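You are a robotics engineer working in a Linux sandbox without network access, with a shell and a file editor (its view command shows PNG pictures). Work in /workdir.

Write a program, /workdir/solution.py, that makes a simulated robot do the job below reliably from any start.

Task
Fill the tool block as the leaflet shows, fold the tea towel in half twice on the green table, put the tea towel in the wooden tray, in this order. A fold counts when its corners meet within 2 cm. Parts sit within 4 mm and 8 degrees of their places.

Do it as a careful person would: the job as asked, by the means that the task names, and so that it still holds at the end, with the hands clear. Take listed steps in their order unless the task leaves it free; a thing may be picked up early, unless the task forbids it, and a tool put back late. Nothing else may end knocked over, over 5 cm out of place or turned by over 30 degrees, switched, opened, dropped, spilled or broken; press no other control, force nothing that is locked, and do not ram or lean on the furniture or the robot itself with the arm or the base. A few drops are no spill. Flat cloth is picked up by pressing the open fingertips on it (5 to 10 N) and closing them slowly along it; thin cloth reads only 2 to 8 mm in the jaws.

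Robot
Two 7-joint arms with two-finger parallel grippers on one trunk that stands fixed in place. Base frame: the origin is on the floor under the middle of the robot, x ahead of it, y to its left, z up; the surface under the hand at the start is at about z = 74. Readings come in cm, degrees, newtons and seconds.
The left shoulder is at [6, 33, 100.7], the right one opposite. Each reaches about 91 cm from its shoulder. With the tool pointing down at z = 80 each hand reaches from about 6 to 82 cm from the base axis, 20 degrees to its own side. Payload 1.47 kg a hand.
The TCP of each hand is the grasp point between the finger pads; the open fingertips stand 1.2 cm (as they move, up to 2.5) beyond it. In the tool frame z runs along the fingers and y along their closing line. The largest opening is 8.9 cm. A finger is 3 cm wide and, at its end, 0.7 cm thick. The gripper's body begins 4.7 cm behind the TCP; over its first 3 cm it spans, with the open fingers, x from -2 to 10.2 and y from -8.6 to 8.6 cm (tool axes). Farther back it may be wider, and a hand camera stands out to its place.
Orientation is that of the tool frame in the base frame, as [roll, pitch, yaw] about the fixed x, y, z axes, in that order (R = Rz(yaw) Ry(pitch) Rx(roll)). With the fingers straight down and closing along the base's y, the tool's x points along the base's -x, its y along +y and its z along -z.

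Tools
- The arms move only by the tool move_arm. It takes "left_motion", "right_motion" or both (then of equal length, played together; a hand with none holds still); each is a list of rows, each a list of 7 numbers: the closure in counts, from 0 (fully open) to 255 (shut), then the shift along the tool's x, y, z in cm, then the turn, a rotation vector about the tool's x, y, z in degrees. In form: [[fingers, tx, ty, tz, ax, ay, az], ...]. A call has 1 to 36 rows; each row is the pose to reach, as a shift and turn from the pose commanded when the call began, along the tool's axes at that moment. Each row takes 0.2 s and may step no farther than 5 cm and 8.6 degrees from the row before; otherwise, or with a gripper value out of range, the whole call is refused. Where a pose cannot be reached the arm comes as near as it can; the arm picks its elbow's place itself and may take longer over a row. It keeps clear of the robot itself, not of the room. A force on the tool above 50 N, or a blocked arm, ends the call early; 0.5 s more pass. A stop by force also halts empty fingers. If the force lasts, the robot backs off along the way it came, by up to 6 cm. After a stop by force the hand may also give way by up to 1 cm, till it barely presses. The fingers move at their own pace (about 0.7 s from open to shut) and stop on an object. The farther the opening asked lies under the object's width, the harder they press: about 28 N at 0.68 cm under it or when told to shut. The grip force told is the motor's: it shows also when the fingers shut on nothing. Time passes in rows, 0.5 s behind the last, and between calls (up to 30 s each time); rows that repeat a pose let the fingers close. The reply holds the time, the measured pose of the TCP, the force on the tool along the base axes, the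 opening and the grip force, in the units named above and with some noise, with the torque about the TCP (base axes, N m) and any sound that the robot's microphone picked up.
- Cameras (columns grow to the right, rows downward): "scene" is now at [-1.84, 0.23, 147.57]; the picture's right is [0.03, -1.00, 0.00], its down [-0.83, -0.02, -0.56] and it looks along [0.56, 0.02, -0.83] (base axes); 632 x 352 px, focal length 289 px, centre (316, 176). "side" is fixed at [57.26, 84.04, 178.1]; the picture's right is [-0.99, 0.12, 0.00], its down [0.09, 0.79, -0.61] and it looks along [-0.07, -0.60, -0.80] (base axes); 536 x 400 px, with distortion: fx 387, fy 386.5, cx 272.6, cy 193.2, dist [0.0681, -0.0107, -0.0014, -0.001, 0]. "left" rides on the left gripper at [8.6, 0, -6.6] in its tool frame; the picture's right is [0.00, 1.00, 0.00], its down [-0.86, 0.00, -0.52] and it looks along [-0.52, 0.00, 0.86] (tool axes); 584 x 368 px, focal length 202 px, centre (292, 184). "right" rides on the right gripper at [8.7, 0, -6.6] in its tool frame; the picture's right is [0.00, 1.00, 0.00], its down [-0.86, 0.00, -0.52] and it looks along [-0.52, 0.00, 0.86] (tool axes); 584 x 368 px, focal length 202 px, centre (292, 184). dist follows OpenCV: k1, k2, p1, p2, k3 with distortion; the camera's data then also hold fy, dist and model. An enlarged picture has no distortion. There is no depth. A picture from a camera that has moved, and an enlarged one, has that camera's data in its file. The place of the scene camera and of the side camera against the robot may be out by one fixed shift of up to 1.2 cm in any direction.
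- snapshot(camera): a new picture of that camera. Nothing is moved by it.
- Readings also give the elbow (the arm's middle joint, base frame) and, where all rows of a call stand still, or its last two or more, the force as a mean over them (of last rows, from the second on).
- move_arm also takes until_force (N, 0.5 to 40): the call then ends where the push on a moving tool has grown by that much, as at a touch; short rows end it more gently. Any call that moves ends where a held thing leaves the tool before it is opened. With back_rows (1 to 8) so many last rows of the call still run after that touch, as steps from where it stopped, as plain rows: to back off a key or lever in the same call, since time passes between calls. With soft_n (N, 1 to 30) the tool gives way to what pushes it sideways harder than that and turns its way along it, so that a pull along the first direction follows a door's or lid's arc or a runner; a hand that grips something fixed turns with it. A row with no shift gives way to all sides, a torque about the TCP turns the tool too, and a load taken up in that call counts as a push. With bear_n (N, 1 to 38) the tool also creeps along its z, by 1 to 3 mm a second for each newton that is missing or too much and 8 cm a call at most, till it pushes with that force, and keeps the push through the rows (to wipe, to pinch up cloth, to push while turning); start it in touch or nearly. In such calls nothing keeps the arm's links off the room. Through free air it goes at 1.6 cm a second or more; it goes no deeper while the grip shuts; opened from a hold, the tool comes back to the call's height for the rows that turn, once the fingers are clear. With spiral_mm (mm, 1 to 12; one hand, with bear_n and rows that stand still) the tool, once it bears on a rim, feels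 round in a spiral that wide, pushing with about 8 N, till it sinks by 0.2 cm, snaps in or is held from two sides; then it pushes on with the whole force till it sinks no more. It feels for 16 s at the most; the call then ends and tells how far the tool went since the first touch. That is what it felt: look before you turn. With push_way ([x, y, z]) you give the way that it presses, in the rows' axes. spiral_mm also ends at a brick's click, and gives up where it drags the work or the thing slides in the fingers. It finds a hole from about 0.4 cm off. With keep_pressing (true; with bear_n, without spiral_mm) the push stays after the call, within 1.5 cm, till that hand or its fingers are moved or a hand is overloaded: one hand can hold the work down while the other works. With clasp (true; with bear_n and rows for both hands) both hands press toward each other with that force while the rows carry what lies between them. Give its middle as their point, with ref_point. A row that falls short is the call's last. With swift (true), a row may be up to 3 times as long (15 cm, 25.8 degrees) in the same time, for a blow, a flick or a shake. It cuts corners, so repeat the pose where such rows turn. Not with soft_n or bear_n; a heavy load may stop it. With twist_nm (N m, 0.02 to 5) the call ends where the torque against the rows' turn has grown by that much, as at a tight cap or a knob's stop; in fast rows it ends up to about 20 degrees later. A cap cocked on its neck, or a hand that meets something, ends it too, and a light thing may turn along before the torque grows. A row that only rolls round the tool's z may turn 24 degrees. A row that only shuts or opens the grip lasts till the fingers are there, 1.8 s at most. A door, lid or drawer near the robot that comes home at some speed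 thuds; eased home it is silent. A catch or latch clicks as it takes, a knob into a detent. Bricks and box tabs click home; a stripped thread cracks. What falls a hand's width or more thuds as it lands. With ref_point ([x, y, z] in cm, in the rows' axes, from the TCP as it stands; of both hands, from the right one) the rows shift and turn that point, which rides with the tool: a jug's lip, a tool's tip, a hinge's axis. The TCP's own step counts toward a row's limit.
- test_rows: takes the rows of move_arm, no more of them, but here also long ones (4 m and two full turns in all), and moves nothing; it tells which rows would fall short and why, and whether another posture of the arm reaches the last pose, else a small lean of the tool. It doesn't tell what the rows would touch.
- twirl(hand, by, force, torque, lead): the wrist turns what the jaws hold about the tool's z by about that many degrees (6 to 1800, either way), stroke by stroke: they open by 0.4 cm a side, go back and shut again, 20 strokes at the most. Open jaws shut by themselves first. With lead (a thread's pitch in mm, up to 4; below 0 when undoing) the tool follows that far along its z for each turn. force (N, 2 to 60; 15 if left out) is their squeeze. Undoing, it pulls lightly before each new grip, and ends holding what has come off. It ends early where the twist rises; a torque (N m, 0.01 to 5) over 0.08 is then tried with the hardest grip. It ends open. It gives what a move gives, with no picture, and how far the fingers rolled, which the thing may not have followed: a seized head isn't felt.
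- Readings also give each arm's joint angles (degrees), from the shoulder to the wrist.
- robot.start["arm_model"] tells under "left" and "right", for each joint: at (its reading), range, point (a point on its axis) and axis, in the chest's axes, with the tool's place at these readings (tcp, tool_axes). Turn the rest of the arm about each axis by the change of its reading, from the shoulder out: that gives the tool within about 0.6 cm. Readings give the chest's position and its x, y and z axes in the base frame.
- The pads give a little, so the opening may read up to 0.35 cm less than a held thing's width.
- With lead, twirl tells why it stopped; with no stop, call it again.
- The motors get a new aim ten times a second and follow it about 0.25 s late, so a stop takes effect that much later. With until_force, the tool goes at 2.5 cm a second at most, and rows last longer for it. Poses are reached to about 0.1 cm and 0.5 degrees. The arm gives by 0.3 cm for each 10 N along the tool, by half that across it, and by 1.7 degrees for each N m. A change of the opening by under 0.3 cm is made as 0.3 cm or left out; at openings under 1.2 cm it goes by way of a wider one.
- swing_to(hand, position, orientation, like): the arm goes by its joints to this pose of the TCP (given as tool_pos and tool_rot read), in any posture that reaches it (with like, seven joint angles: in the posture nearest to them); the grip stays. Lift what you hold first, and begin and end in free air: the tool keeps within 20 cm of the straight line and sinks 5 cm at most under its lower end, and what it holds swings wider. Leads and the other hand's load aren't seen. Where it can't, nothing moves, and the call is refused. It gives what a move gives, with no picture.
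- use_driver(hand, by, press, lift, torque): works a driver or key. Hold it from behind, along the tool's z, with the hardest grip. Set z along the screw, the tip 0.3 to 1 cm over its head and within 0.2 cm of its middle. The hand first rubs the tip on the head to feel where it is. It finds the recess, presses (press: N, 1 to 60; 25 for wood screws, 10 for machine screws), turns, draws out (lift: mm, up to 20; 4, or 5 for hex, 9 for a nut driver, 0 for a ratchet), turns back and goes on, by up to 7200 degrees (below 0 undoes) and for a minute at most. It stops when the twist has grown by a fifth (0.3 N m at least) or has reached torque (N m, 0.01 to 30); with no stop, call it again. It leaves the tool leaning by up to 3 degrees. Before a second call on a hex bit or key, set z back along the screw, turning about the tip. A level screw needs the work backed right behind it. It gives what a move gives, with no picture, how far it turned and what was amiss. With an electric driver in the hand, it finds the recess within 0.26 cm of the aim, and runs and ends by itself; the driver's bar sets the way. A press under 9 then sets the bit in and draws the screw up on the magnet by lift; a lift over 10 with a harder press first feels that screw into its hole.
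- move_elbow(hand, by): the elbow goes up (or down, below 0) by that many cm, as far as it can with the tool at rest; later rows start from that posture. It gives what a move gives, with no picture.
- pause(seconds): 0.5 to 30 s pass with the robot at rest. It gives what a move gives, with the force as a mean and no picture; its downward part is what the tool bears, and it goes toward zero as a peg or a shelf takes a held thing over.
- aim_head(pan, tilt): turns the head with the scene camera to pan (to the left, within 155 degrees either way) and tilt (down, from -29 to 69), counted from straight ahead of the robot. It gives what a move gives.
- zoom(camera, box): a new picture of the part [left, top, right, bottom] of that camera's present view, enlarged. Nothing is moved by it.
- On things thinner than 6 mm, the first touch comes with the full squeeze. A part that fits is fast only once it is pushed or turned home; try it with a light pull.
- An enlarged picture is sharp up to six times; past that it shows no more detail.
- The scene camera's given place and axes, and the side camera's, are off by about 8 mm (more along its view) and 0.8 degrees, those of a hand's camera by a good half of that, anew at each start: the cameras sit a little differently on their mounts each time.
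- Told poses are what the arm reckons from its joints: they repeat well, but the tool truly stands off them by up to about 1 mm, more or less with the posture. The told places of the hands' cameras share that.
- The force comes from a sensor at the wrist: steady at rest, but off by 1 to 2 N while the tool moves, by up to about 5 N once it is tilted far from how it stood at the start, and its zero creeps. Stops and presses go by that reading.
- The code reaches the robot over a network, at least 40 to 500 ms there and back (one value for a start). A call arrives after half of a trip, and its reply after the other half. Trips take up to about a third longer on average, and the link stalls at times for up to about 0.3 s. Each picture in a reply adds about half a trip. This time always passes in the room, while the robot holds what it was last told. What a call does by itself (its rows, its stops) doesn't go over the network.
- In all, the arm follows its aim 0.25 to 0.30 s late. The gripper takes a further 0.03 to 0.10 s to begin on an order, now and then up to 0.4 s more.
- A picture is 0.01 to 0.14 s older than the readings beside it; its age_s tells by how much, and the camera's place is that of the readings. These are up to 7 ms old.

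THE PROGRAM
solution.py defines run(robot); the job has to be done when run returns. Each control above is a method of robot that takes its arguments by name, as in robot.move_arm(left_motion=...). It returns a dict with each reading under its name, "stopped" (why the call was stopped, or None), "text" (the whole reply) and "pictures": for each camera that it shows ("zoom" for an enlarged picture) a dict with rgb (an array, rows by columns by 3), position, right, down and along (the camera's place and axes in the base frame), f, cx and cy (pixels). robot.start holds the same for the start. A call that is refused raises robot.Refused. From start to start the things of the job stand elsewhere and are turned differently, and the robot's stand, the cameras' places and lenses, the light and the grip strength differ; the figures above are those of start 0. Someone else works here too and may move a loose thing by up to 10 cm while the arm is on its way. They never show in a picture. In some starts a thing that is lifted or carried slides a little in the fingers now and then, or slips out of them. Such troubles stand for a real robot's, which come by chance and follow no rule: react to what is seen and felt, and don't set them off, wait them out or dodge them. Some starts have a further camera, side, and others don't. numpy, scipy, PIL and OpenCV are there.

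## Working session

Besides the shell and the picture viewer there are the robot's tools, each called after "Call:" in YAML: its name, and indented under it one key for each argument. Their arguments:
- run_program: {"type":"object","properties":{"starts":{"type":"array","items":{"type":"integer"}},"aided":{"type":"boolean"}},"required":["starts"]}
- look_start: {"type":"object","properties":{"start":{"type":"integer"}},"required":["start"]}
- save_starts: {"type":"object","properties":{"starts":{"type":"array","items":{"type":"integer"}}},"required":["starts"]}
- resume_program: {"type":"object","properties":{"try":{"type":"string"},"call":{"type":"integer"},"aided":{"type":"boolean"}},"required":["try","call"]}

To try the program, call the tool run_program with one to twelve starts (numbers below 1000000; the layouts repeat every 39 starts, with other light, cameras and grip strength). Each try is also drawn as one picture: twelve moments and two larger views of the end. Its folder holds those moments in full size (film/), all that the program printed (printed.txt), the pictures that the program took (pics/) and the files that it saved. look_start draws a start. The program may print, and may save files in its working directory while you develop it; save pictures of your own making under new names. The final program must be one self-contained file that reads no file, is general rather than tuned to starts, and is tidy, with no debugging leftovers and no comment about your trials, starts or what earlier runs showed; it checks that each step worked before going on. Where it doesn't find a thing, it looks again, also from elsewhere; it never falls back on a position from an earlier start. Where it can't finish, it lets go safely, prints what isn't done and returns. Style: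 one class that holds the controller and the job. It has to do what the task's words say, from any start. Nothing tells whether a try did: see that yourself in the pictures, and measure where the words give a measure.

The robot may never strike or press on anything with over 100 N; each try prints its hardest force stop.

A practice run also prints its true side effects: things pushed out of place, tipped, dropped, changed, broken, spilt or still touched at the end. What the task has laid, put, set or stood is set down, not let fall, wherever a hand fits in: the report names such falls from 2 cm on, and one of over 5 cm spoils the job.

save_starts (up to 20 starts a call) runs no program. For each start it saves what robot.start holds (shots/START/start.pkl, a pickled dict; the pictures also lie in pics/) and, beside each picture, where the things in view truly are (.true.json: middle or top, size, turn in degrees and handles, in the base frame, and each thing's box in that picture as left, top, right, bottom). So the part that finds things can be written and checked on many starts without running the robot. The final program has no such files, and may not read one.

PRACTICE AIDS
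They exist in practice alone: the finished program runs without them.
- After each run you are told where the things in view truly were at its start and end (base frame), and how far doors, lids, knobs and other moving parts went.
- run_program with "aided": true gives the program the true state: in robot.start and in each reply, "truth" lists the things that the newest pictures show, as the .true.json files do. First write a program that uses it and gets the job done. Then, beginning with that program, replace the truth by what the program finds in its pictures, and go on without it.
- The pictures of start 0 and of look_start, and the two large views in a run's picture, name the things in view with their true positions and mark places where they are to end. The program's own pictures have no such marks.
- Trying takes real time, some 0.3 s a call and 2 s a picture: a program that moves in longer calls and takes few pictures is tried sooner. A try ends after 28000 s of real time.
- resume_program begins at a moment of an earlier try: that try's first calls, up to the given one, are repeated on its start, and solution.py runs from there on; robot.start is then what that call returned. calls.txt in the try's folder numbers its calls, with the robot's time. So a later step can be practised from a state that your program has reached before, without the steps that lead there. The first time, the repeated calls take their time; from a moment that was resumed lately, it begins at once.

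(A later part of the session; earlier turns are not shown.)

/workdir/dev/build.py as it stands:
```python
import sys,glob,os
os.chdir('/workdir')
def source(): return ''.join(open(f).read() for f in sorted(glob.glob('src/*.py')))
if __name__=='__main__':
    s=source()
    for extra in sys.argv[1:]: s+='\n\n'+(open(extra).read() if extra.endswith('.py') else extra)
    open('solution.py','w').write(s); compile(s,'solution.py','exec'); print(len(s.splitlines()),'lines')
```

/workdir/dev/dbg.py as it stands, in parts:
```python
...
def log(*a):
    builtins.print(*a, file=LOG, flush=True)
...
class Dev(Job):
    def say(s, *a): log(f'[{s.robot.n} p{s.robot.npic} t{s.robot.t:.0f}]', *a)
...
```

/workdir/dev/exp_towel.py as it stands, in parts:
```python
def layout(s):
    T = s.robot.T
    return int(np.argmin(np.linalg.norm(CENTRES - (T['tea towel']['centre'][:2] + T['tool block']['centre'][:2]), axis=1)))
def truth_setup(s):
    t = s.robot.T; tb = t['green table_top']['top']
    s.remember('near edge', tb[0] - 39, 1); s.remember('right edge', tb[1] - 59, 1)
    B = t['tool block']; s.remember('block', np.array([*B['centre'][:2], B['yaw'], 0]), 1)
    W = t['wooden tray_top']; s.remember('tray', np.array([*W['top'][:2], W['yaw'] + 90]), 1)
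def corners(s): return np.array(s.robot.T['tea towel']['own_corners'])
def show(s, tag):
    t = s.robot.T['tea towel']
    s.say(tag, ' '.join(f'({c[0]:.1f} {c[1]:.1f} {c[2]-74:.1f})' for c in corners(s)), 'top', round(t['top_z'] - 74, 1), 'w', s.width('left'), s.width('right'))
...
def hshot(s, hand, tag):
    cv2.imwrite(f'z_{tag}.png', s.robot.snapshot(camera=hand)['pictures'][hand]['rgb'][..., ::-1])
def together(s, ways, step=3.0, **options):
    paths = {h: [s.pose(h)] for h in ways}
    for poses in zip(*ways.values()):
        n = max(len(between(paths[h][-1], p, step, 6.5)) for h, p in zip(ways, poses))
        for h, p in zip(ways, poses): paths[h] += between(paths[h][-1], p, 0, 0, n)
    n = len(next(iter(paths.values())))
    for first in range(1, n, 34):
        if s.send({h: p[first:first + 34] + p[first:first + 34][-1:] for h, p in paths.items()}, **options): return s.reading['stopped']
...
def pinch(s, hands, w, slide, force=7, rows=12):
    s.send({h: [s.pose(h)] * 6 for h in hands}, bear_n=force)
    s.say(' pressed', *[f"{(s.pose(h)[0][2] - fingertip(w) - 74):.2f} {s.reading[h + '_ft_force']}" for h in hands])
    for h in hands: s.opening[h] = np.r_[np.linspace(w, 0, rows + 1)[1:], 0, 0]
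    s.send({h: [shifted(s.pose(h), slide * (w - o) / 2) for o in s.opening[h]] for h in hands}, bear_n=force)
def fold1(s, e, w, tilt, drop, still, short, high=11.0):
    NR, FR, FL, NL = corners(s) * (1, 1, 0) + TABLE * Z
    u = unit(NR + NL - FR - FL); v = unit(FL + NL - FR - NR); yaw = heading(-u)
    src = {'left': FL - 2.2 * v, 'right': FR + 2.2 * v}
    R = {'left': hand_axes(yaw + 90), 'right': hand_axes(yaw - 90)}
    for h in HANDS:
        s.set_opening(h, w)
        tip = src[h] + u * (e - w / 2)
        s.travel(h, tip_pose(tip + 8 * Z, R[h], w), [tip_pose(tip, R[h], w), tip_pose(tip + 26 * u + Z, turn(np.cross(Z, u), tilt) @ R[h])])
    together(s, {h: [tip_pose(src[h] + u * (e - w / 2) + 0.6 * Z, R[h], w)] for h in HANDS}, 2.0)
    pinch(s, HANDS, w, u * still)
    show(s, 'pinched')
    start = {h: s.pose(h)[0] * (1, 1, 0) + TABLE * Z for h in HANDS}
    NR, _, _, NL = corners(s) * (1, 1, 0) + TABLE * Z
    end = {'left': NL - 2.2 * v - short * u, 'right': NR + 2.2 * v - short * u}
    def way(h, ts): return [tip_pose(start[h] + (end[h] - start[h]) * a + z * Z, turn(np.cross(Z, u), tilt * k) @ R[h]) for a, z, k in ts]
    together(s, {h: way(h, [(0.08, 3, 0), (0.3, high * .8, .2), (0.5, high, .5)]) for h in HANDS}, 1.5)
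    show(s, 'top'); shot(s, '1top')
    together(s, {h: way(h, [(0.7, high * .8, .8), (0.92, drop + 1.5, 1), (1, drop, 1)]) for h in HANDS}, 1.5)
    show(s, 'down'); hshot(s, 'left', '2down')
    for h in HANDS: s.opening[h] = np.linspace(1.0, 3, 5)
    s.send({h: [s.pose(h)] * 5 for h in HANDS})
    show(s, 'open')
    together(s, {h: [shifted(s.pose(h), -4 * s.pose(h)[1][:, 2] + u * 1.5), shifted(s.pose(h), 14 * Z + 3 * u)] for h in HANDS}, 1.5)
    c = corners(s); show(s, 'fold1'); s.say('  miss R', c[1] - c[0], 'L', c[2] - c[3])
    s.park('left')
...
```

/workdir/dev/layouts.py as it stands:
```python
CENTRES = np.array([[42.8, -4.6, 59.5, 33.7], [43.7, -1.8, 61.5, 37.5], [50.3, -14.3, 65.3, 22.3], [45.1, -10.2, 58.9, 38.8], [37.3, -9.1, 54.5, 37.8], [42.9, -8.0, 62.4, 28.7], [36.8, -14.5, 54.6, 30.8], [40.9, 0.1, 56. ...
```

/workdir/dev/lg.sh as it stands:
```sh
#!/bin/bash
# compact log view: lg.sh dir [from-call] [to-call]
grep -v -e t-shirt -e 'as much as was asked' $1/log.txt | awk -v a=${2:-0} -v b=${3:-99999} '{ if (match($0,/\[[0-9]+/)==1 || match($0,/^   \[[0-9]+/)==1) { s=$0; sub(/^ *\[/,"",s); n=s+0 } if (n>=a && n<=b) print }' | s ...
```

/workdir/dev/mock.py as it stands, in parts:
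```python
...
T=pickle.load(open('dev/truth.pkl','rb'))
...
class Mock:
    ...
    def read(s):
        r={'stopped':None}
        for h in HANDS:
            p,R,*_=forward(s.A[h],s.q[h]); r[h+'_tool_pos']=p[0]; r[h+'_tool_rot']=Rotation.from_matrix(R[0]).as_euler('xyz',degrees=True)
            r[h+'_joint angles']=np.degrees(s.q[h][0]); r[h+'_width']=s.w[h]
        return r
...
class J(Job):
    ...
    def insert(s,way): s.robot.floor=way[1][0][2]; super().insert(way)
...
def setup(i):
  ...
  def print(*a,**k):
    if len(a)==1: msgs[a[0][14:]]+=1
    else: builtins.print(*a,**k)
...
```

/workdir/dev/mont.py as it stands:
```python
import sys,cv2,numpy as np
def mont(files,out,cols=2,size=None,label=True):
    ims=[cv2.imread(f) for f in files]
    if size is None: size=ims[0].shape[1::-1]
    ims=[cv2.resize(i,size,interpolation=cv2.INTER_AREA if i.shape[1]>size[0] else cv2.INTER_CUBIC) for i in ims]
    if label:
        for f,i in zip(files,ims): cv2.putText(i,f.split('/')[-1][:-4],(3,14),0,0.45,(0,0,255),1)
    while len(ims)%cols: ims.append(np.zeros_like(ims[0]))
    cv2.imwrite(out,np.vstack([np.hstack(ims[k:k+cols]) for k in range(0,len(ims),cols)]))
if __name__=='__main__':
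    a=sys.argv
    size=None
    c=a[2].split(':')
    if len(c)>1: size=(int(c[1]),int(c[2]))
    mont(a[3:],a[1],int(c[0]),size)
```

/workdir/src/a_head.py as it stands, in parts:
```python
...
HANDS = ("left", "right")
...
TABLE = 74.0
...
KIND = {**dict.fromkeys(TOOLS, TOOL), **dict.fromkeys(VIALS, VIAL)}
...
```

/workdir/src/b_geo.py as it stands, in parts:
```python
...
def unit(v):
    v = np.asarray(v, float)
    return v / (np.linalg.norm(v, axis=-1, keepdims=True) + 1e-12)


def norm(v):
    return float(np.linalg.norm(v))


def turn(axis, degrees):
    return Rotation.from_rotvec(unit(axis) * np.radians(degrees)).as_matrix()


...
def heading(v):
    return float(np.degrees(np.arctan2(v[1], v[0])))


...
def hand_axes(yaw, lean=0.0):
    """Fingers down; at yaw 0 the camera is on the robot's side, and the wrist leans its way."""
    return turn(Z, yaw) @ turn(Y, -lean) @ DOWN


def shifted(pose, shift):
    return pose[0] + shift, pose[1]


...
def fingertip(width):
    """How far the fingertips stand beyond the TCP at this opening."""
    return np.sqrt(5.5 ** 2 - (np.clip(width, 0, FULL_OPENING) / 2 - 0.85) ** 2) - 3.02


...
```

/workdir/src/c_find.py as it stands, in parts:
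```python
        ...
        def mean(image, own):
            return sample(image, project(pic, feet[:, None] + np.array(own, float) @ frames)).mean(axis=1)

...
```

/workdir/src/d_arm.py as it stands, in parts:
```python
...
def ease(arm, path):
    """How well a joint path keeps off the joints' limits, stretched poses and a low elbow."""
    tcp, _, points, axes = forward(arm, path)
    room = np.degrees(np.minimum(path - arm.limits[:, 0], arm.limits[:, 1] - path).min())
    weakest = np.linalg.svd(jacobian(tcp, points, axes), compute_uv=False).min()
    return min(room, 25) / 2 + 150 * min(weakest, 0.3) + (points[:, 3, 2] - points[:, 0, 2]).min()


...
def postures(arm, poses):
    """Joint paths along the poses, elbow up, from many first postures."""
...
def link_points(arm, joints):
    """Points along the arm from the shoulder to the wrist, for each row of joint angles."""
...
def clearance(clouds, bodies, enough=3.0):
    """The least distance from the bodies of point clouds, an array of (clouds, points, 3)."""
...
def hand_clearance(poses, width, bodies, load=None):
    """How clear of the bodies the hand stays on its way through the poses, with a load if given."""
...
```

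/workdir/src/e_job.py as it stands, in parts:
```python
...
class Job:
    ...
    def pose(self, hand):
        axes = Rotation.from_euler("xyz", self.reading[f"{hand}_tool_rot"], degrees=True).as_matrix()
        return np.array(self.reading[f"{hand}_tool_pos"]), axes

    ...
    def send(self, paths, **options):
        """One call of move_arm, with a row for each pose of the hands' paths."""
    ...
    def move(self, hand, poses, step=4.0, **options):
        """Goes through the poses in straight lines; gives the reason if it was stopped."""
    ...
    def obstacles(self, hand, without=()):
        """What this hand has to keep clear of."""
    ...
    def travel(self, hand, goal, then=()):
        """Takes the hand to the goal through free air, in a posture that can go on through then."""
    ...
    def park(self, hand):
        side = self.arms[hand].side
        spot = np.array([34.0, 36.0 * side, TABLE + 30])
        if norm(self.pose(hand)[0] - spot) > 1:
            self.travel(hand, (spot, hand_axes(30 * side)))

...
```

View /workdir/view/a.png

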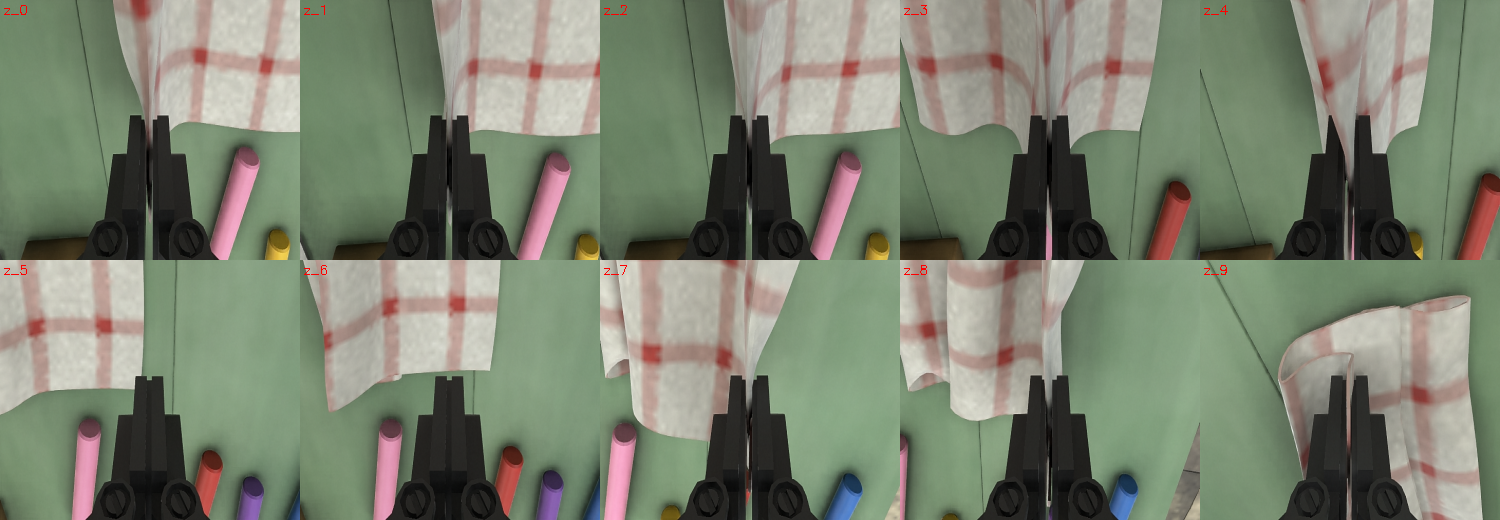

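```bash
cd /workdir && cat > dev/t4.py <<'E'
import sys; sys.path.insert(0,'dev')
from mock import *
def tip_pose(tip, axes, w=0.0): return tip - axes[:, 2] * fingertip(w), axes
def arc(a,b,R,tilt,high):
    u=unit(b-a)
    return [tip_pose(a+8*Z,R),tip_pose(a+.2*Z,R)]+[tip_pose(a+(b-a)*t+z*Z,turn(np.cross(Z,u),tilt*k)@R) for t,z,k in((.3,high*.8,.2),(.5,high,.5),(.7,high*.8,.8),(1,2,1),(1.05,10,1))]
def best(j,h,poses):
    bodies=j.obstacles(h,['other arm']); arm=j.arms[h]
    e=[ease(arm,p) for p in postures(arm,poses) if clearance(link_points(arm,p),bodies,9)>7.5]
    return f'{max(e):3.0f}' if e else '  -'
for i in map(int,sys.argv[1:]):
    j=setup(i); j.seated=set(KIND)
    for c in KIND: del j.seen[c]
    NR,FR,FL,NL=np.array(T[i]['tea towel']['own_corners']); u=unit(NR+NL-FR-FL); v=unit(FL+NL-FR-NR); yaw=heading(-u); out=f'{i:2d}'
    for name,(sl,sr,el,er) in (('f>n',(FL,FR,NL,NR)),('n>f',(NL,NR,FL,FR))):
        out+=' | '+name; d=unit(el-sl)
        for tilt in (0,30):
            out+=best(j,'left',arc(sl-2.2*v+1.5*d,el-2.2*v-4*d,hand_axes(yaw+90),tilt,11))+best(j,'right',arc(sr+2.2*v+1.5*d,er+2.2*v-4*d,hand_axes(yaw-90),tilt,11))
        A,B=el-7*d,er-7*d
        for h in HANDS:
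            out+=' '+h[0]
            for a,b in((A,B),(B,A)):
                w=unit(b-a); out+=best(j,h,arc(a+1.5*w,b-4*w,hand_axes(yaw),0,16))
        P=arc(FL-2.2*v+1.5*u,NL,hand_axes(yaw+90),0,11)
    print(out,'clear %.1f'%hand_clearance(P[:3],5,j.obstacles('left',['other arm'])[1:]),flush=True)
E
export OMP_NUM_THREADS=1 OPENBLAS_NUM_THREADS=1; (python dev/t4.py $(seq 0 19) > /tmp/a.txt & python dev/t4.py $(seq 20 38) > /tmp/b.txt; wait); cat /tmp/a.txt /tmp/b.txt
```

```text
 0 | f>n 80 77 57 30 l 71 71 r 74 68 | n>f 76 74 66 67 l 37 30 r 67 66 clear 3.0
 1 | f>n 80 78 45 44 l 70 74 r 76 70 | n>f 74 74 57 68 l 52 49 r 56 59 clear 3.0
 2 | f>n 72 79 63 37 l  -  - r 64 64 | n>f 76 73  - 46 l  -  - r 68 70 clear 3.0
 3 | f>n 78 77 64 34 l 54 48 r 72 65 | n>f 78 74 46 66 l  -  - r 70 66 clear 3.0
 4 | f>n 81 68 66  - l 69 66 r 75 75 | n>f 77 45 72 50 l  -  - r 69 67 clear 3.0
 5 | f>n 80 76 59 26 l 67 63 r 76 68 | n>f 76 75 62 68 l  -  - r 69 67 clear 3.0
 6 | f>n 81 52 71  - l 49 43 r 71 72 | n>f 78 24 71 24 l  -  - r 64 64 clear 3.0
 7 | f>n 78 77 46 22 l 70 77 r 76 70 | n>f 74 75 67 68 l 62 59 r 59 62 clear 3.0
 8 | f>n 79 75 52  - l 70 76 r 75 71 | n>f 73 73 69 68 l 56 52 r 68 69 clear 3.0
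 9 | f>n 80 77 54 30 l 73 70 r 75 68 | n>f 75 75 61 67 l  -  - r 66 65 clear 3.0
10 | f>n 78 75 64 32 l 34  - r 74 66 | n>f 79 73 46 67 l  -  - r 70 64 clear 3.0
11 | f>n 80 78 50 44 l 71 76 r 76 69 | n>f 75 73 64 65 l 50 45 r 56 60 clear 3.0
12 | f>n 77 76 63 31 l  -  - r 70 61 | n>f 79 75 39 67 l  -  - r 71 65 clear 3.0
13 | f>n 80 80 46 47 l 70 74 r 75 70 | n>f 75 75 58 61 l 52 49 r 44 48 clear 2.1
14 | f>n 77 76 63 33 l  -  - r 70 62 | n>f 79 75 39 67 l  -  - r 71 65 clear 3.0
15 | f>n 80 77 53 33 l 72 72 r 76 69 | n>f 75 75 61 67 l  -  - r 65 65 clear 3.0
16 | f>n 66 76 54 46 l  -  - r 70 68 | n>f 71 75  -  - l  -  - r 38 43 clear 3.0
17 | f>n 80 76 53 19 l 73 71 r 76 70 | n>f 75 75 59 68 l  -  - r 68 68 clear 3.0
18 | f>n 76 75 25  - l 70 76 r 74 70 | n>f 76 73 69 71 l 70 69 r 69 71 clear 3.0
19 | f>n 81 67 65  - l 68 64 r 74 75 | n>f 77 44 71 48 l  -  - r 70 67 clear 3.0
20 | f>n 80 77 60 31 l 66 62 r 72 66 | n>f 76 74 65 66 l  -  - r 70 66 clear 0.1
21 | f>n 79 77 58 32 l 62 58 r 72 66 | n>f 77 74 54 66 l  -  - r 70 66 clear 3.0
22 | f>n 75 78 62 32 l  -  - r 66 62 | n>f 77 72  - 59 l  -  - r 70 69 clear 3.0
23 | f>n 81 69 65  - l 69 65 r 75 74 | n>f 77 57 71 55 l  -  - r 71 68 clear 3.0
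24 | f>n 77 76 66 32 l  -  - r 71 67 | n>f 79 75 35 67 l  -  - r 68 65 clear 3.0
25 | f>n 77 77 45 49 l 71 69 r 60 63 | n>f 75 76  -  - l 41 36 r  -  - clear 3.0
26 | f>n 78 71 73  - l  -  - r 72 62 | n>f 80 64 56 63 l  -  - r 67 70 clear 3.0
27 | f>n 79 79 44 42 l 69 75 r 76 71 | n>f 74 75 61 65 l 58 55 r 48 51 clear 3.0
28 | f>n 80 76 50  - l 71 75 r 75 70 | n>f 76 74 62 69 l 48 43 r 67 69 clear 3.0
29 | f>n 79 77 58 31 l 62 57 r 72 66 | n>f 77 74 54 66 l  -  - r 70 66 clear 3.0
30 | f>n 78 78 42 42 l 70 77 r 76 70 | n>f 73 73 66 67 l 63 62 r 51 54 clear 3.0
31 | f>n 81 69 75  - l 43 36 r 75 68 | n>f 78 52 71 54 l  -  - r 63 65 clear 3.0
32 | f>n 74 79 60 37 l  -  - r 68 63 | n>f 77 73  - 51 l  -  - r 68 70 clear 3.0
33 | f>n 76 78 21 42 l 71 76 r 75 69 | n>f 75 74 68 69 l 69 68 r 51 55 clear 3.0
34 | f>n 76 79 55 41 l 49 43 r 70 67 | n>f 78 72  - 50 l  -  - r 59 61 clear 3.0
35 | f>n 74 79 60 37 l  -  - r 68 63 | n>f 77 73  - 51 l  -  - r 68 70 clear 3.0
36 | f>n 78 80 40 51 l 68 74 r 73 72 | n>f 72 75 63 63 l 64 60 r  -  - clear 3.0
37 | f>n 79 71 52  - l 69 76 r 74 73 | n>f 74 64 69 64 l 57 53 r 70 70 clear 3.0
38 | f>n 80 76 55 19 l 72 70 r 76 70 | n>f 75 75 63 68 l  -  - r 68 68 clear 3.0
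```

```bash
cd /workdir && python - <<'E'
s=open('dev/exp_towel.py').read()
a=s.index('def fold1'); s=s[:a]+'''def carry(s, ends, u, radius, drop, style):
    start = {h: s.pose(h) for h in ends}
    def way(h):
        a = start[h][0] * (1, 1, 0) + TABLE * Z
        return [tip_pose(a + (ends[h] - a) * t + z * Z, start[h][1]) for t, z in ((0.05, 3), (0.25, radius * .75), (0.5, radius), (0.72, radius * .8), (0.92, drop + 1.5), (1, drop))]
    stop = together(s, {h: way(h) for h in ends}, 1.5)
    show(s, 'down')
    for h in ends: s.opening[h] = np.linspace(1.2, 4, 5) if style != 'quick' else np.full(4, 6.0)
    s.send({h: [s.pose(h)] * len(s.opening[h]) for h in ends})
    show(s, 'open')
    k = 6 * (style == 'sweep')
    together(s, {h: [shifted(s.pose(h), k * u), shifted(s.pose(h), 14 * Z + k * u)] for h in ends}, 2.0)
def fold1(s, e, w, drop, style, short=4):
    NR, FR, FL, NL = corners(s) * (1, 1, 0) + TABLE * Z
    u = unit(NR + NL - FR - FL); v = unit(FL + NL - FR - NR); yaw = heading(-u)
    src = {'left': FL - 2.2 * v, 'right': FR + 2.2 * v}
    R = {'left': hand_axes(yaw + 90), 'right': hand_axes(yaw - 90)}
    for h in HANDS:
        s.opening[h] = w
        tip = src[h] + u * (e - w / 2)
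        s.travel(h, tip_pose(tip + 8 * Z, R[h], w), [tip_pose(tip, R[h], w), tip_pose(tip + 26 * u + Z, R[h])])
    together(s, {h: [tip_pose(src[h] + u * (e - w / 2) + 0.6 * Z, R[h], w)] for h in HANDS}, 2.0)
    pinch(s, HANDS, w, 0 * u)
    show(s, 'pinched')
    NR, _, _, NL = corners(s) * (1, 1, 0) + TABLE * Z
    carry(s, {'left': NL - 2.2 * v - short * u, 'right': NR + 2.2 * v - short * u}, u, 10, drop, style)
    c = corners(s); show(s, 'fold1'); s.say('  miss R', c[1] - c[0], 'L', c[2] - c[3])
    s.park('left')
def fold2(s, e, w, drop, style, across, still=0):
    c = corners(s) * (1, 1, 0) + TABLE * Z
    A, B = (c[2] + c[3]) / 2, (c[0] + c[1]) / 2
    u = unit(B - A); v = np.cross(Z, u); h = 'right'
    R = hand_axes(heading(v))
    tip = A + v * across + u * (e - w / 2)
    s.opening[h] = w
    s.travel(h, tip_pose(tip + 14 * Z, R, w), [tip_pose(tip, R, w), tip_pose(tip + 38 * u + Z, R)])
    hshot(s, h, '1fold1')
    s.move(h, [tip_pose(tip + 0.9 * Z, R, w)], 3.0)
    pinch(s, [h], w, u * still)
    show(s, 'pinched')
    c = corners(s) * (1, 1, 0) + TABLE * Z
    carry(s, {h: (c[0] + c[1]) / 2 + v * across - 4 * u}, u, 15, drop, style)
    c = corners(s); show(s, 'fold2'); s.say('  miss', c[2] - c[1], c[3] - c[0], 'max', round(max(norm(a - b) for a in c for b in c), 1))
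    s.move(h, [shifted(s.pose(h), -8 * u + 3 * v)]); hshot(s, h, '2fold2')
def MAIN(s):
    truth_setup(s); del s.seen['block']; i = layout(s); s.mid = corners(s).mean(axis=0)
    P = {1: ((4, 5, 4, 'slow'), (4, 5, 4, 'slow', 7)),
         3: ((4, 5, 2.5, 'sweep'), (4.5, 6, 3, 'sweep', 7)),
         0: ((4, 5, 1.5, 'sweep'), (4, 5, 4, 'slow', 4)),
         11: ((4, 5, 3, 'quick'), (5.7, 5, 4, 'slow', 7)),
         13: ((4, 6, 2, 'slow'), (4, 6, 3, 'slow', 5.5, 1)),
         9: ((4.5, 6, 3, 'slow'), (5, 7, 3, 'quick', 5.5))}[i]
    log(P); fold1(s, *P[0]); fold2(s, *P[1])
'''
s=s.replace("    s.say(' pressed'","    0 and s.say(' pressed'")
open('dev/exp_towel.py','w').write(s)
E
python dev/build.py dev/dbg.py dev/layouts.py dev/exp_towel.py
```

```text
1581 lines
```

Call:
run_program:
  starts: [0,1,3,9,11,13]
  aided: true

```text
start 0: the program ran to its end; ended at 72 s after 21 calls; force stops 0; side effects: none; picture: runs/013_start0/film.png
truly, at the start (base frame, cm): tool block middle [59.5, 33.7, 76.0], turned 89.0 degrees; little spade middle [41.1, 30.8, 74.7], turned -174.0 degrees; little rake middle [29.5, 25.2, 74.7], turned -180.0 degrees; little tamper middle [45.3, 33.1, 74.7], turned -180.0 degrees; little brush middle [35.3, 31.6, 74.7], turned 179.0 degrees; little dibber middle [50.7, 32.6, 74.7], turned 167.0 degrees; gravel vial middle [66.4, 6.8, 77.0], turned 146.0 degrees; sand vial middle [83.0, -2.7, 77.0], turned 166.0 degrees; charcoal vial middle [67.6, -9.2, 77.0], turned -148.0 degrees; chalk vial middle [84.6, 5.7, 77.0], turned 20.0 degrees; bark vial middle [64.5, 16.8, 77.0], turned -86.0 degrees; tea towel middle [42.8, -4.6, 74.1], its own corners [[28.8, -25.6, 74.1], [56.9, -24.7, 74.1], [56.2, 15.5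, 74.1], [28.1, 14.7, 74.1]], 100% lying open; green table top [66.5, 0.0, 74.0], turned 90.0 degrees; wooden tray top [58.4, -40.9, 74.5], turned 70.0 degrees; wooden tray middle [58.4, -40.9, 75.4], turned -110.0 degrees
truly, at the end (base frame, cm): tool block middle [59.5, 33.7, 76.0], turned 89.0 degrees; little spade middle [41.1, 30.8, 74.7], turned -174.0 degrees; little rake middle [29.5, 25.2, 74.7], turned -180.0 degrees; little tamper middle [45.3, 33.1, 74.7], turned -180.0 degrees; little brush middle [35.3, 31.6, 74.7], turned 179.0 degrees; little dibber middle [50.7, 32.6, 74.7], turned 167.0 degrees; gravel vial middle [66.4, 6.8, 77.0], turned 146.0 degrees; sand vial middle [83.0, -2.7, 77.0], turned 166.0 degrees; charcoal vial middle [67.6, -9.2, 77.0], turned -148.0 degrees; chalk vial middle [84.6, 5.7, 77.0], turned 20.0 degrees; bark vial middle [64.5, 16.8, 77.0], turned -86.0 degrees; tea towel middle [36.3, -11.0, 74.7], its own corners [[30.5, -23.4, 74.1], [30.9, -22.7, 74.6], [31.7, -21.0, 76.0], [29.1, -3.7, 74.3]], 31% lying open; green table top [66.5, 0.0, 74.0], turned 90.0 degrees; wooden tray top [58.4, -40.9, 74.5], turned 70.0 degrees; wooden tray middle [58.4, -40.9, 75.4], turned -110.0 degrees

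start 1: the program ran to its end; ended at 74 s after 19 calls; force stops 0; side effects: none; picture: runs/013_start1/film.png
truly, at the start (base frame, cm): tool block middle [61.5, 37.5, 76.0], turned -90.0 degrees; little spade middle [40.7, 29.3, 74.7], turned 171.0 degrees; little rake middle [31.8, 28.1, 74.7], turned 173.0 degrees; little tamper middle [45.3, 33.1, 74.7], turned -180.0 degrees; little brush middle [36.1, 31.4, 74.7], turned -180.0 degrees; little dibber middle [50.0, 26.7, 74.7], turned 167.0 degrees; gravel vial middle [78.3, -8.0, 77.0], turned -59.0 degrees; sand vial middle [63.2, -1.7, 77.0], turned -170.0 degrees; charcoal vial middle [73.3, -16.1, 77.0], turned 92.0 degrees; chalk vial middle [69.7, 6.3, 77.0], turned 8.0 degrees; bark vial middle [69.9, -1.0, 77.0], turned 100.0 degrees; tea towel middle [43.7, -1.8, 74.1], its own corners [[27.3, -21.0, 74.1], [55.3, -23.5, 74.1], [59.4, 16.6, 74.1], [31.4, 19.1, 74.1]], 100% lying open; green table top [66.5, 0.0, 74.0], turned 90.0 degrees; wooden tray top [46.1, -38.9, 74.5], turned 99.0 degrees; wooden tray middle [46.1, -38.9, 75.4], turned -81.0 degrees; tool block leaflet middle [78.3, 31.2, 87.3], turned -90.0 degrees
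truly, at the end (base frame, cm): tool block middle [61.5, 37.5, 76.0], turned -90.0 degrees; little spade middle [40.7, 29.3, 74.7], turned 171.0 degrees; little rake middle [31.8, 28.1, 74.7], turned 173.0 degrees; little tamper middle [45.3, 33.1, 74.7], turned -180.0 degrees; little brush middle [36.1, 31.4, 74.7], turned -180.0 degrees; little dibber middle [50.0, 26.7, 74.7], turned 167.0 degrees; gravel vial middle [78.3, -8.0, 77.0], turned -59.0 degrees; sand vial middle [63.2, -1.7, 77.0], turned -170.0 degrees; charcoal vial middle [73.3, -16.1, 77.0], turned 92.0 degrees; chalk vial middle [69.7, 6.3, 77.0], turned 8.0 degrees; bark vial middle [69.9, -1.0, 77.0], turned 100.0 degrees; tea towel middle [38.1, -10.6, 74.8], its own corners [[30.3, -19.4, 74.1], [36.4, -19.6, 74.3], [32.7, -20.4, 74.1], [32.1, -19.5, 75.8]], 25% lying open; green table top [66.5, 0.0, 74.0], turned 90.0 degrees; wooden tray top [46.1, -38.9, 74.5], turned 99.0 degrees; wooden tray middle [46.1, -38.9, 75.4], turned -81.0 degrees

start 3: the program ran to its end; ended at 2 s after 1 calls; force stops 0; side effects: none; picture: runs/013_start3/film.png
truly, at the start (base frame, cm): tool block middle [58.9, 38.8, 76.0], turned 89.0 degrees; little spade middle [39.8, 30.2, 74.7], turned 179.0 degrees; little rake middle [29.9, 28.4, 74.7], turned 175.0 degrees; little tamper middle [44.9, 25.0, 74.7], turned 173.0 degrees; little brush middle [35.4, 26.5, 74.7], turned -177.0 degrees; little dibber middle [50.7, 29.0, 74.7], turned -172.0 degrees; gravel vial middle [62.2, 1.9, 77.0], turned -78.0 degrees; sand vial middle [67.8, -1.5, 77.0], turned -147.0 degrees; charcoal vial middle [82.6, -4.1, 77.0], turned -131.0 degrees; chalk vial middle [67.8, 6.8, 77.0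], turned 26.0 degrees; bark vial middle [77.4, -16.6, 77.0], turned 26.0 degrees; tea towel middle [45.1, -10.2, 74.1], its own corners [[30.1, -30.5, 74.1], [58.3, -30.9, 74.1], [59.4, 9.3, 74.1], [31.3, 9.7, 74.1]], 100% lying open; green table top [66.5, -5.0, 74.0], turned 90.0 degrees; wooden tray top [57.0, -43.2, 74.5], turned 79.0 degrees
truly, at the end (base frame, cm): tool block middle [58.9, 38.8, 76.0], turned 89.0 degrees; little spade middle [39.8, 30.2, 74.7], turned 179.0 degrees; little rake middle [29.9, 28.4, 74.7], turned 175.0 degrees; little tamper middle [44.9, 25.0, 74.7], turned 173.0 degrees; little brush middle [35.4, 26.5, 74.7], turned -177.0 degrees; little dibber middle [50.7, 29.0, 74.7], turned -172.0 degrees; gravel vial middle [62.2, 1.9, 77.0], turned -78.0 degrees; sand vial middle [67.8, -1.5, 77.0], turned -147.0 degrees; charcoal vial middle [82.6, -4.1, 77.0], turned -131.0 degrees; chalk vial middle [67.8, 6.8, 77.0], turned 26.0 degrees; bark vial middle [77.4, -16.6, 77.0], turned 26.0 degrees; tea towel middle [45.1, -10.2, 74.1], its own corners [[30.1, -30.5, 74.1], [58.3, -30.9, 74.1], [59.4, 9.3, 74.1], [31.3, 9.7, 74.1]], 100% lying open; green table top [66.5, -5.0, 74.0], turned 90.0 degrees; wooden tray top [57.0, -43.2, 74.5], turned 79.0 degrees

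start 9: the program ran to its end; ended at 66 s after 19 calls; force stops 0; side effects: none; picture: runs/013_start9/film.png
truly, at the start (base frame, cm): tool block middle [60.3, 35.1, 76.0], turned -74.0 degrees; little spade middle [40.0, 28.2, 74.7], turned 178.0 degrees; little rake middle [30.0, 33.2, 74.7], turned -178.0 degrees; little tamper middle [44.2, 36.5, 74.7], turned 176.0 degrees; little brush middle [35.8, 32.9, 74.7], turned -177.0 degrees; little dibber middle [49.4, 34.8, 74.7], turned 177.0 degrees; gravel vial middle [63.7, 14.2, 77.0], turned 160.0 degrees; sand vial middle [63.3, -3.7, 77.0], turned -52.0 degrees; charcoal vial middle [64.0, 6.7, 77.0], turned -57.0 degrees; chalk vial middle [79.2, -14.1, 77.0], turned -163.0 degrees; bark vial middle [70.2, 1.3, 77.0], turned -109.0 degrees; tea towel middle [43.6, -5.4, 74.1], its own corners [[28.5, -25.7, 74.1], [56.7, -26.2, 74.1], [58.0, 14.0, 74.1], [29.8, 14.6, 74.1]], 100% lying open; green table top [66.5, 0.0, 74.0], turned 90.0 degrees; wooden tray top [53.5, -39.6, 74.5], turned 111.0 degrees; wooden tray middle [53.5, -39.6, 75.4], turned -69.0 degrees
truly, at the end (base frame, cm): tool block middle [60.3, 35.1, 76.0], turned -74.0 degrees; little spade middle [40.0, 28.2, 74.7], turned 178.0 degrees; little rake middle [30.0, 33.2, 74.7], turned -178.0 degrees; little tamper middle [44.2, 36.5, 74.7], turned 176.0 degrees; little brush middle [35.8, 32.9, 74.7], turned -177.0 degrees; little dibber middle [49.4, 34.8, 74.7], turned 177.0 degrees; gravel vial middle [63.7, 14.2, 77.0], turned 160.0 degrees; sand vial middle [63.3, -3.7, 77.0], turned -52.0 degrees; charcoal vial middle [64.0, 6.7, 77.0], turned -57.0 degrees; chalk vial middle [79.2, -14.1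, 77.0], turned -163.0 degrees; bark vial middle [70.2, 1.3, 77.0], turned -109.0 degrees; tea towel middle [38.7, -13.0, 74.6], its own corners [[30.7, -22.2, 74.1], [37.6, -22.0, 74.3], [34.2, -23.2, 74.3], [32.4, -21.2, 76.5]], 26% lying open; green table top [66.5, 0.0, 74.0], turned 90.0 degrees; wooden tray top [53.5, -39.6, 74.5], turned 111.0 degrees; wooden tray middle [53.5, -39.6, 75.4], turned -69.0 degrees

start 11: the program ran to its end; ended at 70 s after 19 calls; force stops 0; side effects: none; picture: runs/013_start11/film.png
truly, at the start (base frame, cm): tool block middle [61.7, 39.0, 76.0], turned 101.0 degrees; little spade middle [40.5, 30.6, 74.7], turned -180.0 degrees; little rake middle [30.1, 37.2, 74.7], turned -176.0 degrees; little tamper middle [44.3, 29.8, 74.7], turned -177.0 degrees; little brush middle [35.9, 29.7, 74.7], turned -179.0 degrees; little dibber middle [51.8, 31.9, 74.7], turned -177.0 degrees; gravel vial middle [64.1, 1.5, 77.0], turned -94.0 degrees; sand vial middle [65.2, -19.1, 77.0], turned -141.0 degrees; charcoal vial middle [79.8, -10.1, 77.0], turned -64.0 degrees; chalk vial middle [69.9, -1.9, 77.0], turned -22.0 degrees; bark vial middle [67.7, 16.5, 77.0], turned -131.0 degrees; tea towel middle [44.1, -1.5, 74.1], its own corners [[29.5, -22.1, 74.1], [57.6, -22.0, 74.1], [58.1, 18.2, 74.1], [29.9, 18.2, 74.1]], 100% lying open; green table top [66.5, 0.0, 74.0], turned 90.0 degrees; wooden tray top [45.1, -39.1, 74.5], turned 111.0 degrees; tool block leaflet middle [81.5, 31.7, 87.3], turned -90.0 degrees; wooden tray middle [45.1, -39.1, 75.4], turned -69.0 degrees
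truly, at the end (base frame, cm): tool block middle [61.7, 39.0, 76.0], turned 101.0 degrees; little spade middle [40.5, 30.6, 74.7], turned -180.0 degrees; little rake middle [30.1, 37.2, 74.7], turned -176.0 degrees; little tamper middle [44.3, 29.8, 74.7], turned -177.0 degrees; little brush middle [35.9, 29.7, 74.7], turned -179.0 degrees; little dibber middle [51.8, 31.9, 74.7], turned -177.0 degrees; gravel vial middle [64.1, 1.5, 77.0], turned -94.0 degrees; sand vial middle [65.2, -19.1, 77.0], turned -141.0 degrees; charcoal vial middle [79.8, -10.1, 77.0], turned -64.0 degrees; chalk vial middle [69.9, -1.9, 77.0], turned -22.0 degrees; bark vial middle [67.7, 16.5, 77.0], turned -131.0 degrees; tea towel middle [40.0, -10.4, 74.9], its own corners [[32.0, -20.5, 74.1], [38.3, -20.1, 74.6], [35.2, -15.9, 77.5], [47.7, -3.4, 76.1]], 27% lying open; green table top [66.5, 0.0, 74.0], turned 90.0 degrees; wooden tray top [45.1, -39.1, 74.5], turned 111.0 degrees; wooden tray middle [45.1, -39.1, 75.4], turned -69.0 degrees

start 13: the program ran to its end; ended at 40 s after 11 calls; force stops 0; side effects: none; picture: runs/013_start13/film.png
truly, at the start (base frame, cm): tool block middle [61.2, 33.7, 76.0], turned -95.0 degrees; little spade middle [40.6, 33.1, 74.7], turned -174.0 degrees; little rake middle [30.3, 33.5, 74.7], turned 179.0 degrees; little tamper middle [46.7, 32.9, 74.7], turned -178.0 degrees; little brush middle [35.2, 30.0, 74.7], turned -179.0 degrees; little dibber middle [51.4, 36.3, 74.7], turned -172.0 degrees; gravel vial middle [60.6, -15.9, 77.0], turned -104.0 degrees; sand vial middle [66.6, 4.1, 77.0], turned -116.0 degrees; charcoal vial middle [79.4, -12.7, 77.0], turned -67.0 degrees; chalk vial middle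 [70.7, -4.4, 77.0], turned 144.0 degrees; bark vial middle [66.5, 11.0, 77.0], turned -49.0 degrees; tea towel middle [45.9, 0.5, 74.1], its own corners [[31.2, -20.0, 74.1], [59.2, -19.9, 74.1], [60.1, 20.0, 74.1], [32.0, 20.2, 74.1]], 100% lying open; green table top [66.5, 0.0, 74.0], turned 90.0 degrees; wooden tray top [46.0, -41.9, 74.5], turned 78.0 degrees; wooden tray middle [46.0, -41.9, 75.4], turned -102.0 degrees
truly, at the end (base frame, cm): tool block middle [61.2, 33.7, 76.0], turned -95.0 degrees; little spade middle [40.6, 33.1, 74.7], turned -174.0 degrees; little rake middle [30.3, 33.5, 74.7], turned 179.0 degrees; little tamper middle [46.7, 32.9, 74.7], turned -178.0 degrees; little brush middle [35.2, 30.0, 74.7], turned -179.0 degrees; little dibber middle [51.4, 36.3, 74.7], turned -172.0 degrees; gravel vial middle [34.3, -13.3, 77.1], turned -107.0 degrees; sand vial middle [66.6, 4.1, 77.0], turned -116.0 degrees; charcoal vial middle [79.4, -12.7, 77.0], turned -67.0 degrees; chalk vial middle [70.7, -4.4, 77.0], turned 144.0 degrees; bark vial middle [66.5, 11.0, 77.0], turned -49.0 degrees; tea towel middle [43.1, 3.1, 74.4], its own corners [[31.5, -18.0, 74.1], [58.6, -11.4, 74.1], [38.5, 22.4, 75.9], [34.4, 22.3, 74.1]], 69% lying open; green table top [66.5, 0.0, 74.0], turned 90.0 degrees; wooden tray top [46.0, -41.9, 74.5], turned 78.0 degrees; wooden tray middle [46.0, -41.9, 75.4], turned -102.0 degrees
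```

```bash
cd /workdir; for i in 0 1 3 9 11 13; do echo == $i; dev/lg.sh runs/013_start$i | grep -v '^ *File\|^ *\^\|^ *~\|swing' | cut -c1-200; done;  python dev/mont.py view/a.png 4:400:252 $(for i in 0 1 3 9 11 13; do ls runs/013_start$i/z_*.png; done)
```

```text
== 0
((4, 5, 1.5, 'sweep'), (4, 5, 4, 'slow', 4))
[7] pinched (31.3 -25.7 .1) (55.6 -24.4 .1) (54.8 15.3 .1) (30.4 14.6 .1) top 1.8 w .26 .26
[8] down (31.0 -25.7 .1) (35.2 -25.2 1.1) (34.2 14.8 1.0) (30.4 14.6 .1) top 2.8 w .26 .26
[9] open (31.0 -25.7 .1) (33.5 -23.9 3.5) (32.5 14.6 2.0) (30.5 14.6 .1) top 3.5 w 3.96 4.03
[10] fold1 (31.0 -25.8 .1) (31.9 -25.0 1.5) (30.8 14.6 1.0) (30.5 14.6 .1) top 1.8 w 3.96 4.03
[10] miss R [.9 .8 1.4] L [.3 . .9]
[16] pinched (30.5 -23.4 .1) (31.4 -22.7 1.5) (32.2 15.0 .5) (30.6 16.5 .1) top 2.0 w 3.96 .26
[17] down (30.5 -23.4 .1) (31.3 -22.7 1.5) (31.4 -17.9 3.7) (29.1 -3.8 .3) top 5.2 w 3.96 .26
[18] open (30.5 -23.4 .1) (30.9 -22.7 .6) (31.7 -21.0 2.0) (29.1 -3.7 .3) top 3.0 w 3.96 4.03
[19] fold2 (30.5 -23.4 .1) (30.9 -22.7 .6) (31.7 -21.0 2.0) (29.1 -3.7 .3) top 3.0 w 3.96 4.03
[19] miss [.8 1.7 1.4] [-1.4 19.7 .2] max 19.8
[21] END real 140 cpu 1
== 1
((4, 5, 4, 'slow'), (4, 5, 4, 'slow', 7))
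[5] pinched (29.7 -21.2 .1) (54.0 -22.8 .2) (58.1 16.5 .1) (33.8 18.9 .1) top 1.9 w .27 .27
[6] down (29.3 -21.2 .1) (33.7 -21.3 3.7) (37.6 18.4 3.5) (33.9 18.8 .1) top 5.4 w .27 .27
[7] open (29.2 -21.2 .1) (34.8 -21.6 .5) (37.2 18.2 .6) (33.9 18.8 .1) top 1.8 w 4.03 3.95
[8] fold1 (29.2 -21.2 .1) (34.8 -21.6 .5) (37.2 18.2 .6) (33.9 18.8 .1) top 1.8 w 4.03 3.95
[8] miss R [5.6 -.4 .4] L [3.3 -.6 .5]
[14] pinched (30.4 -19.4 .1) (36.0 -19.6 .5) (38.3 19.7 3.0) (35.6 20.2 .2) top 3.4 w 4.03 .65
[15] down (30.3 -19.4 .1) (36.0 -19.7 .6) (33.2 -15.3 5.3) (33.5 -12.8 3.5) top 5.8 w 4.03 .61
[16] open (30.3 -19.4 .1) (36.4 -19.6 .3) (32.7 -20.4 .1) (33.0 -13.2 2.6) top 5.2 w 4.03 4.03
[17] fold2 (30.3 -19.4 .1) (36.4 -19.6 .3) (32.7 -20.4 .1) (32.1 -19.5 1.8) top 3.1 w 4.03 4.03
[17] miss [-3.7 -.8 -.2] [1.8 -.1 1.7] max 6.1
[19] END real 153 cpu 1
== 3
((4, 5, 2.5, 'sweep'), (4.5, 6, 3, 'sweep', 7))
Traceback (most recent call last):
RuntimeError: the left hand has no clear way

[1] END real 3 cpu 1
== 9
((4.5, 6, 3, 'slow'), (5, 7, 3, 'quick', 5.5))
[5] pinched (31.3 -25.8 .1) (55.7 -25.7 .1) (56.9 13.8 .1) (32.5 14.5 .1) top 1.8 w .63 .59
[6] down (30.5 -25.8 .1) (35.2 -25.3 2.5) (36.3 14.2 2.6) (32.4 14.5 .1) top 4.3 w .22 .22
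[7] open (30.5 -25.8 .1) (36.7 -25.4 .6) (35.1 14.5 1.7) (32.4 14.5 .1) top 2.3 w 4.03 4.03
[8] fold1 (30.5 -25.8 .1) (36.7 -25.4 .6) (35.1 14.5 1.7) (32.4 14.5 .1) top 2.3 w 4.03 4.03
[8] miss R [6.2 .4 .5] L [2.7 . 1.6]
[14] pinched (30.8 -22.1 .1) (36.9 -21.9 .4) (35.9 14.5 4.0) (34.1 15.8 .6) top 4.0 w 4.03 .63
[15] down (30.7 -22.2 .1) (36.9 -22.1 .7) (36.0 -17.4 4.9) (33.5 -15.9 2.6) top 4.9 w 4.03 .44
[16] open (30.7 -22.2 .1) (37.6 -22.0 .3) (34.2 -23.2 .3) (32.4 -21.2 2.5) top 3.1 w 4.03 5.99
[17] fold2 (30.7 -22.2 .1) (37.6 -22.0 .3) (34.2 -23.2 .3) (32.4 -21.2 2.5) top 3.1 w 4.03 5.99
[17] miss [-3.4 -1.2 .] [1.7 1. 2.4] max 6.9
[19] END real 153 cpu 1
== 11
((4, 5, 3, 'quick'), (5.7, 5, 4, 'slow', 7))
[5] pinched (32.1 -22.2 .1) (56.4 -21.5 .2) (56.8 18.0 .1) (32.3 18.1 .1) top 1.9 w .26 .26
[6] down (31.6 -22.3 .1) (36.1 -21.9 2.6) (36.2 18.0 2.6) (32.4 18.0 .1) top 4.3 w .26 .26
[7] open (31.7 -22.2 .1) (37.8 -21.8 .5) (34.9 18.0 1.7) (32.4 18.0 .1) top 2.1 w 5.97 6.01
[8] fold1 (31.7 -22.2 .1) (37.8 -21.8 .5) (34.9 18.0 1.7) (32.4 18.0 .1) top 2.1 w 5.97 6.01
[8] miss R [6.1 .4 .4] L [2.5 . 1.6]
[14] pinched (32.0 -20.5 .1) (38.2 -20.0 .5) (34.4 19.4 1.8) (33.2 18.7 .1) top 2.7 w 5.97 .43
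[15] down (32.0 -20.5 .1) (38.1 -20.2 .6) (34.9 -15.3 3.5) (47.9 -3.4 2.7) top 5.2 w 5.97 .23
[16] open (32.0 -20.5 .1) (38.3 -20.1 .6) (35.2 -15.9 3.5) (47.7 -3.4 2.1) top 3.6 w 5.97 4.03
[17] fold2 (32.0 -20.5 .1) (38.3 -20.1 .6) (35.2 -15.9 3.5) (47.7 -3.4 2.1) top 3.6 w 5.97 4.03
[17] miss [-3.1 4.2 2.9] [15.7 17.1 2.] max 23.3
[19] END real 145 cpu 1
== 13
((4, 6, 2, 'slow'), (4, 6, 3, 'slow', 5.5, 1))
 [4] TM gravel vial [60.6, -15.9, 77.0] -> [57.2, -15.5, 77.1] -111.0 3
[6] pinched (30.3 -17.8 .1) (57.3 -19.2 .0) (59.2 19.4 .2) (35.2 22.2 .1) top 1.6 w .43 2.61
 [7] TM gravel vial [58.4, -15.4, 77.1] -> [34.2, -13.5, 78.4] -108.0 2
[7] down (31.5 -18.0 .1) (58.6 -11.4 .1) (38.9 21.6 1.4) (34.4 22.3 .1) top 3.8 w .23 2.61
[8] open (31.5 -18.0 .1) (58.6 -11.4 .1) (38.5 22.4 1.9) (34.4 22.3 .1) top 3.8 w 4.03 3.99
[9] fold1 (31.5 -18.0 .1) (58.6 -11.4 .1) (38.5 22.4 1.9) (34.4 22.3 .1) top 3.8 w 4.03 3.99
[9] miss R [27.1 6.6 .] L [4.1 .1 1.8]
Traceback (most recent call last):
RuntimeError: the right hand has no clear way

[11] END real 88 cpu 1ls: cannot access 'runs/013_start3/z_*.png': No such file or directory
ls: cannot access 'runs/013_start13/z_*.png': No such file or directory
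```

View /workdir/view/a.png

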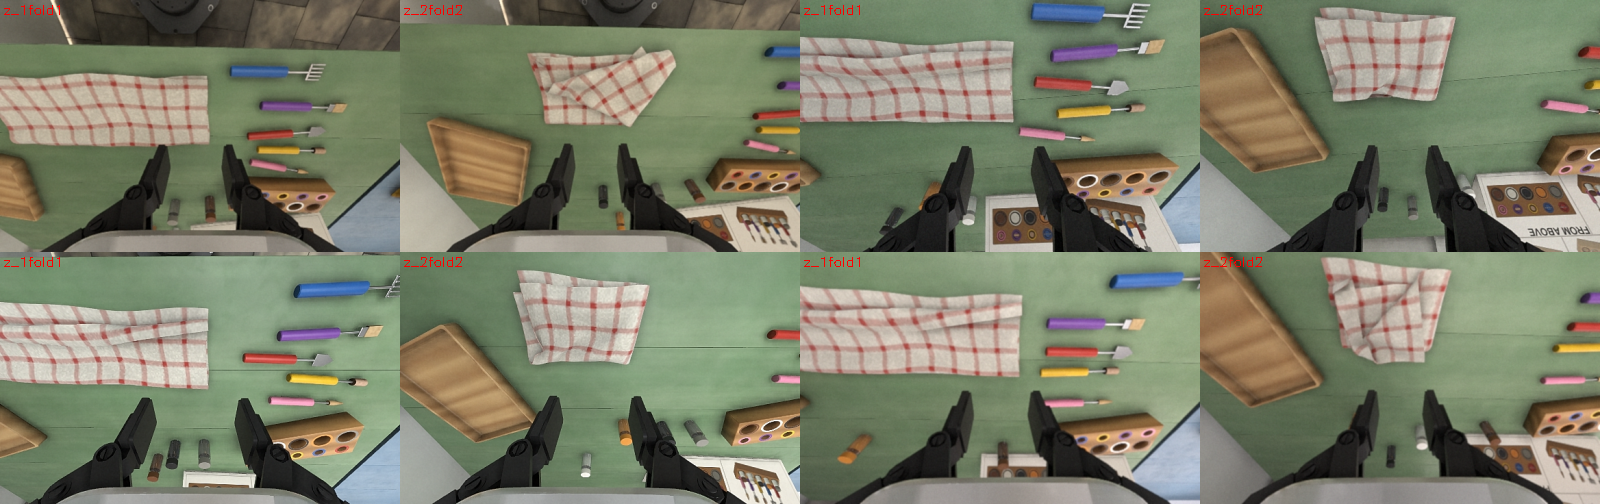

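```bash
cd /workdir && python - <<'E'
import cv2,numpy as np
a=cv2.imread('runs/013_start0/z_1fold1.png')[90:230,0:330]; b=cv2.imread('runs/013_start9/z_1fold1.png')[60:210,0:330]
c=cv2.imread('runs/013_start1/z_2fold2.png')[0:160,130:400]; d=cv2.imread('runs/013_start9/z_2fold2.png')[10:175,130:400]
f=lambda i:cv2.resize(i,(800,400),interpolation=cv2.INTER_CUBIC)
cv2.imwrite('view/a.png',np.vstack([np.hstack([f(a),f(b)]),np.hstack([f(c),f(d)])]))
E
```

```text
(no output)
```

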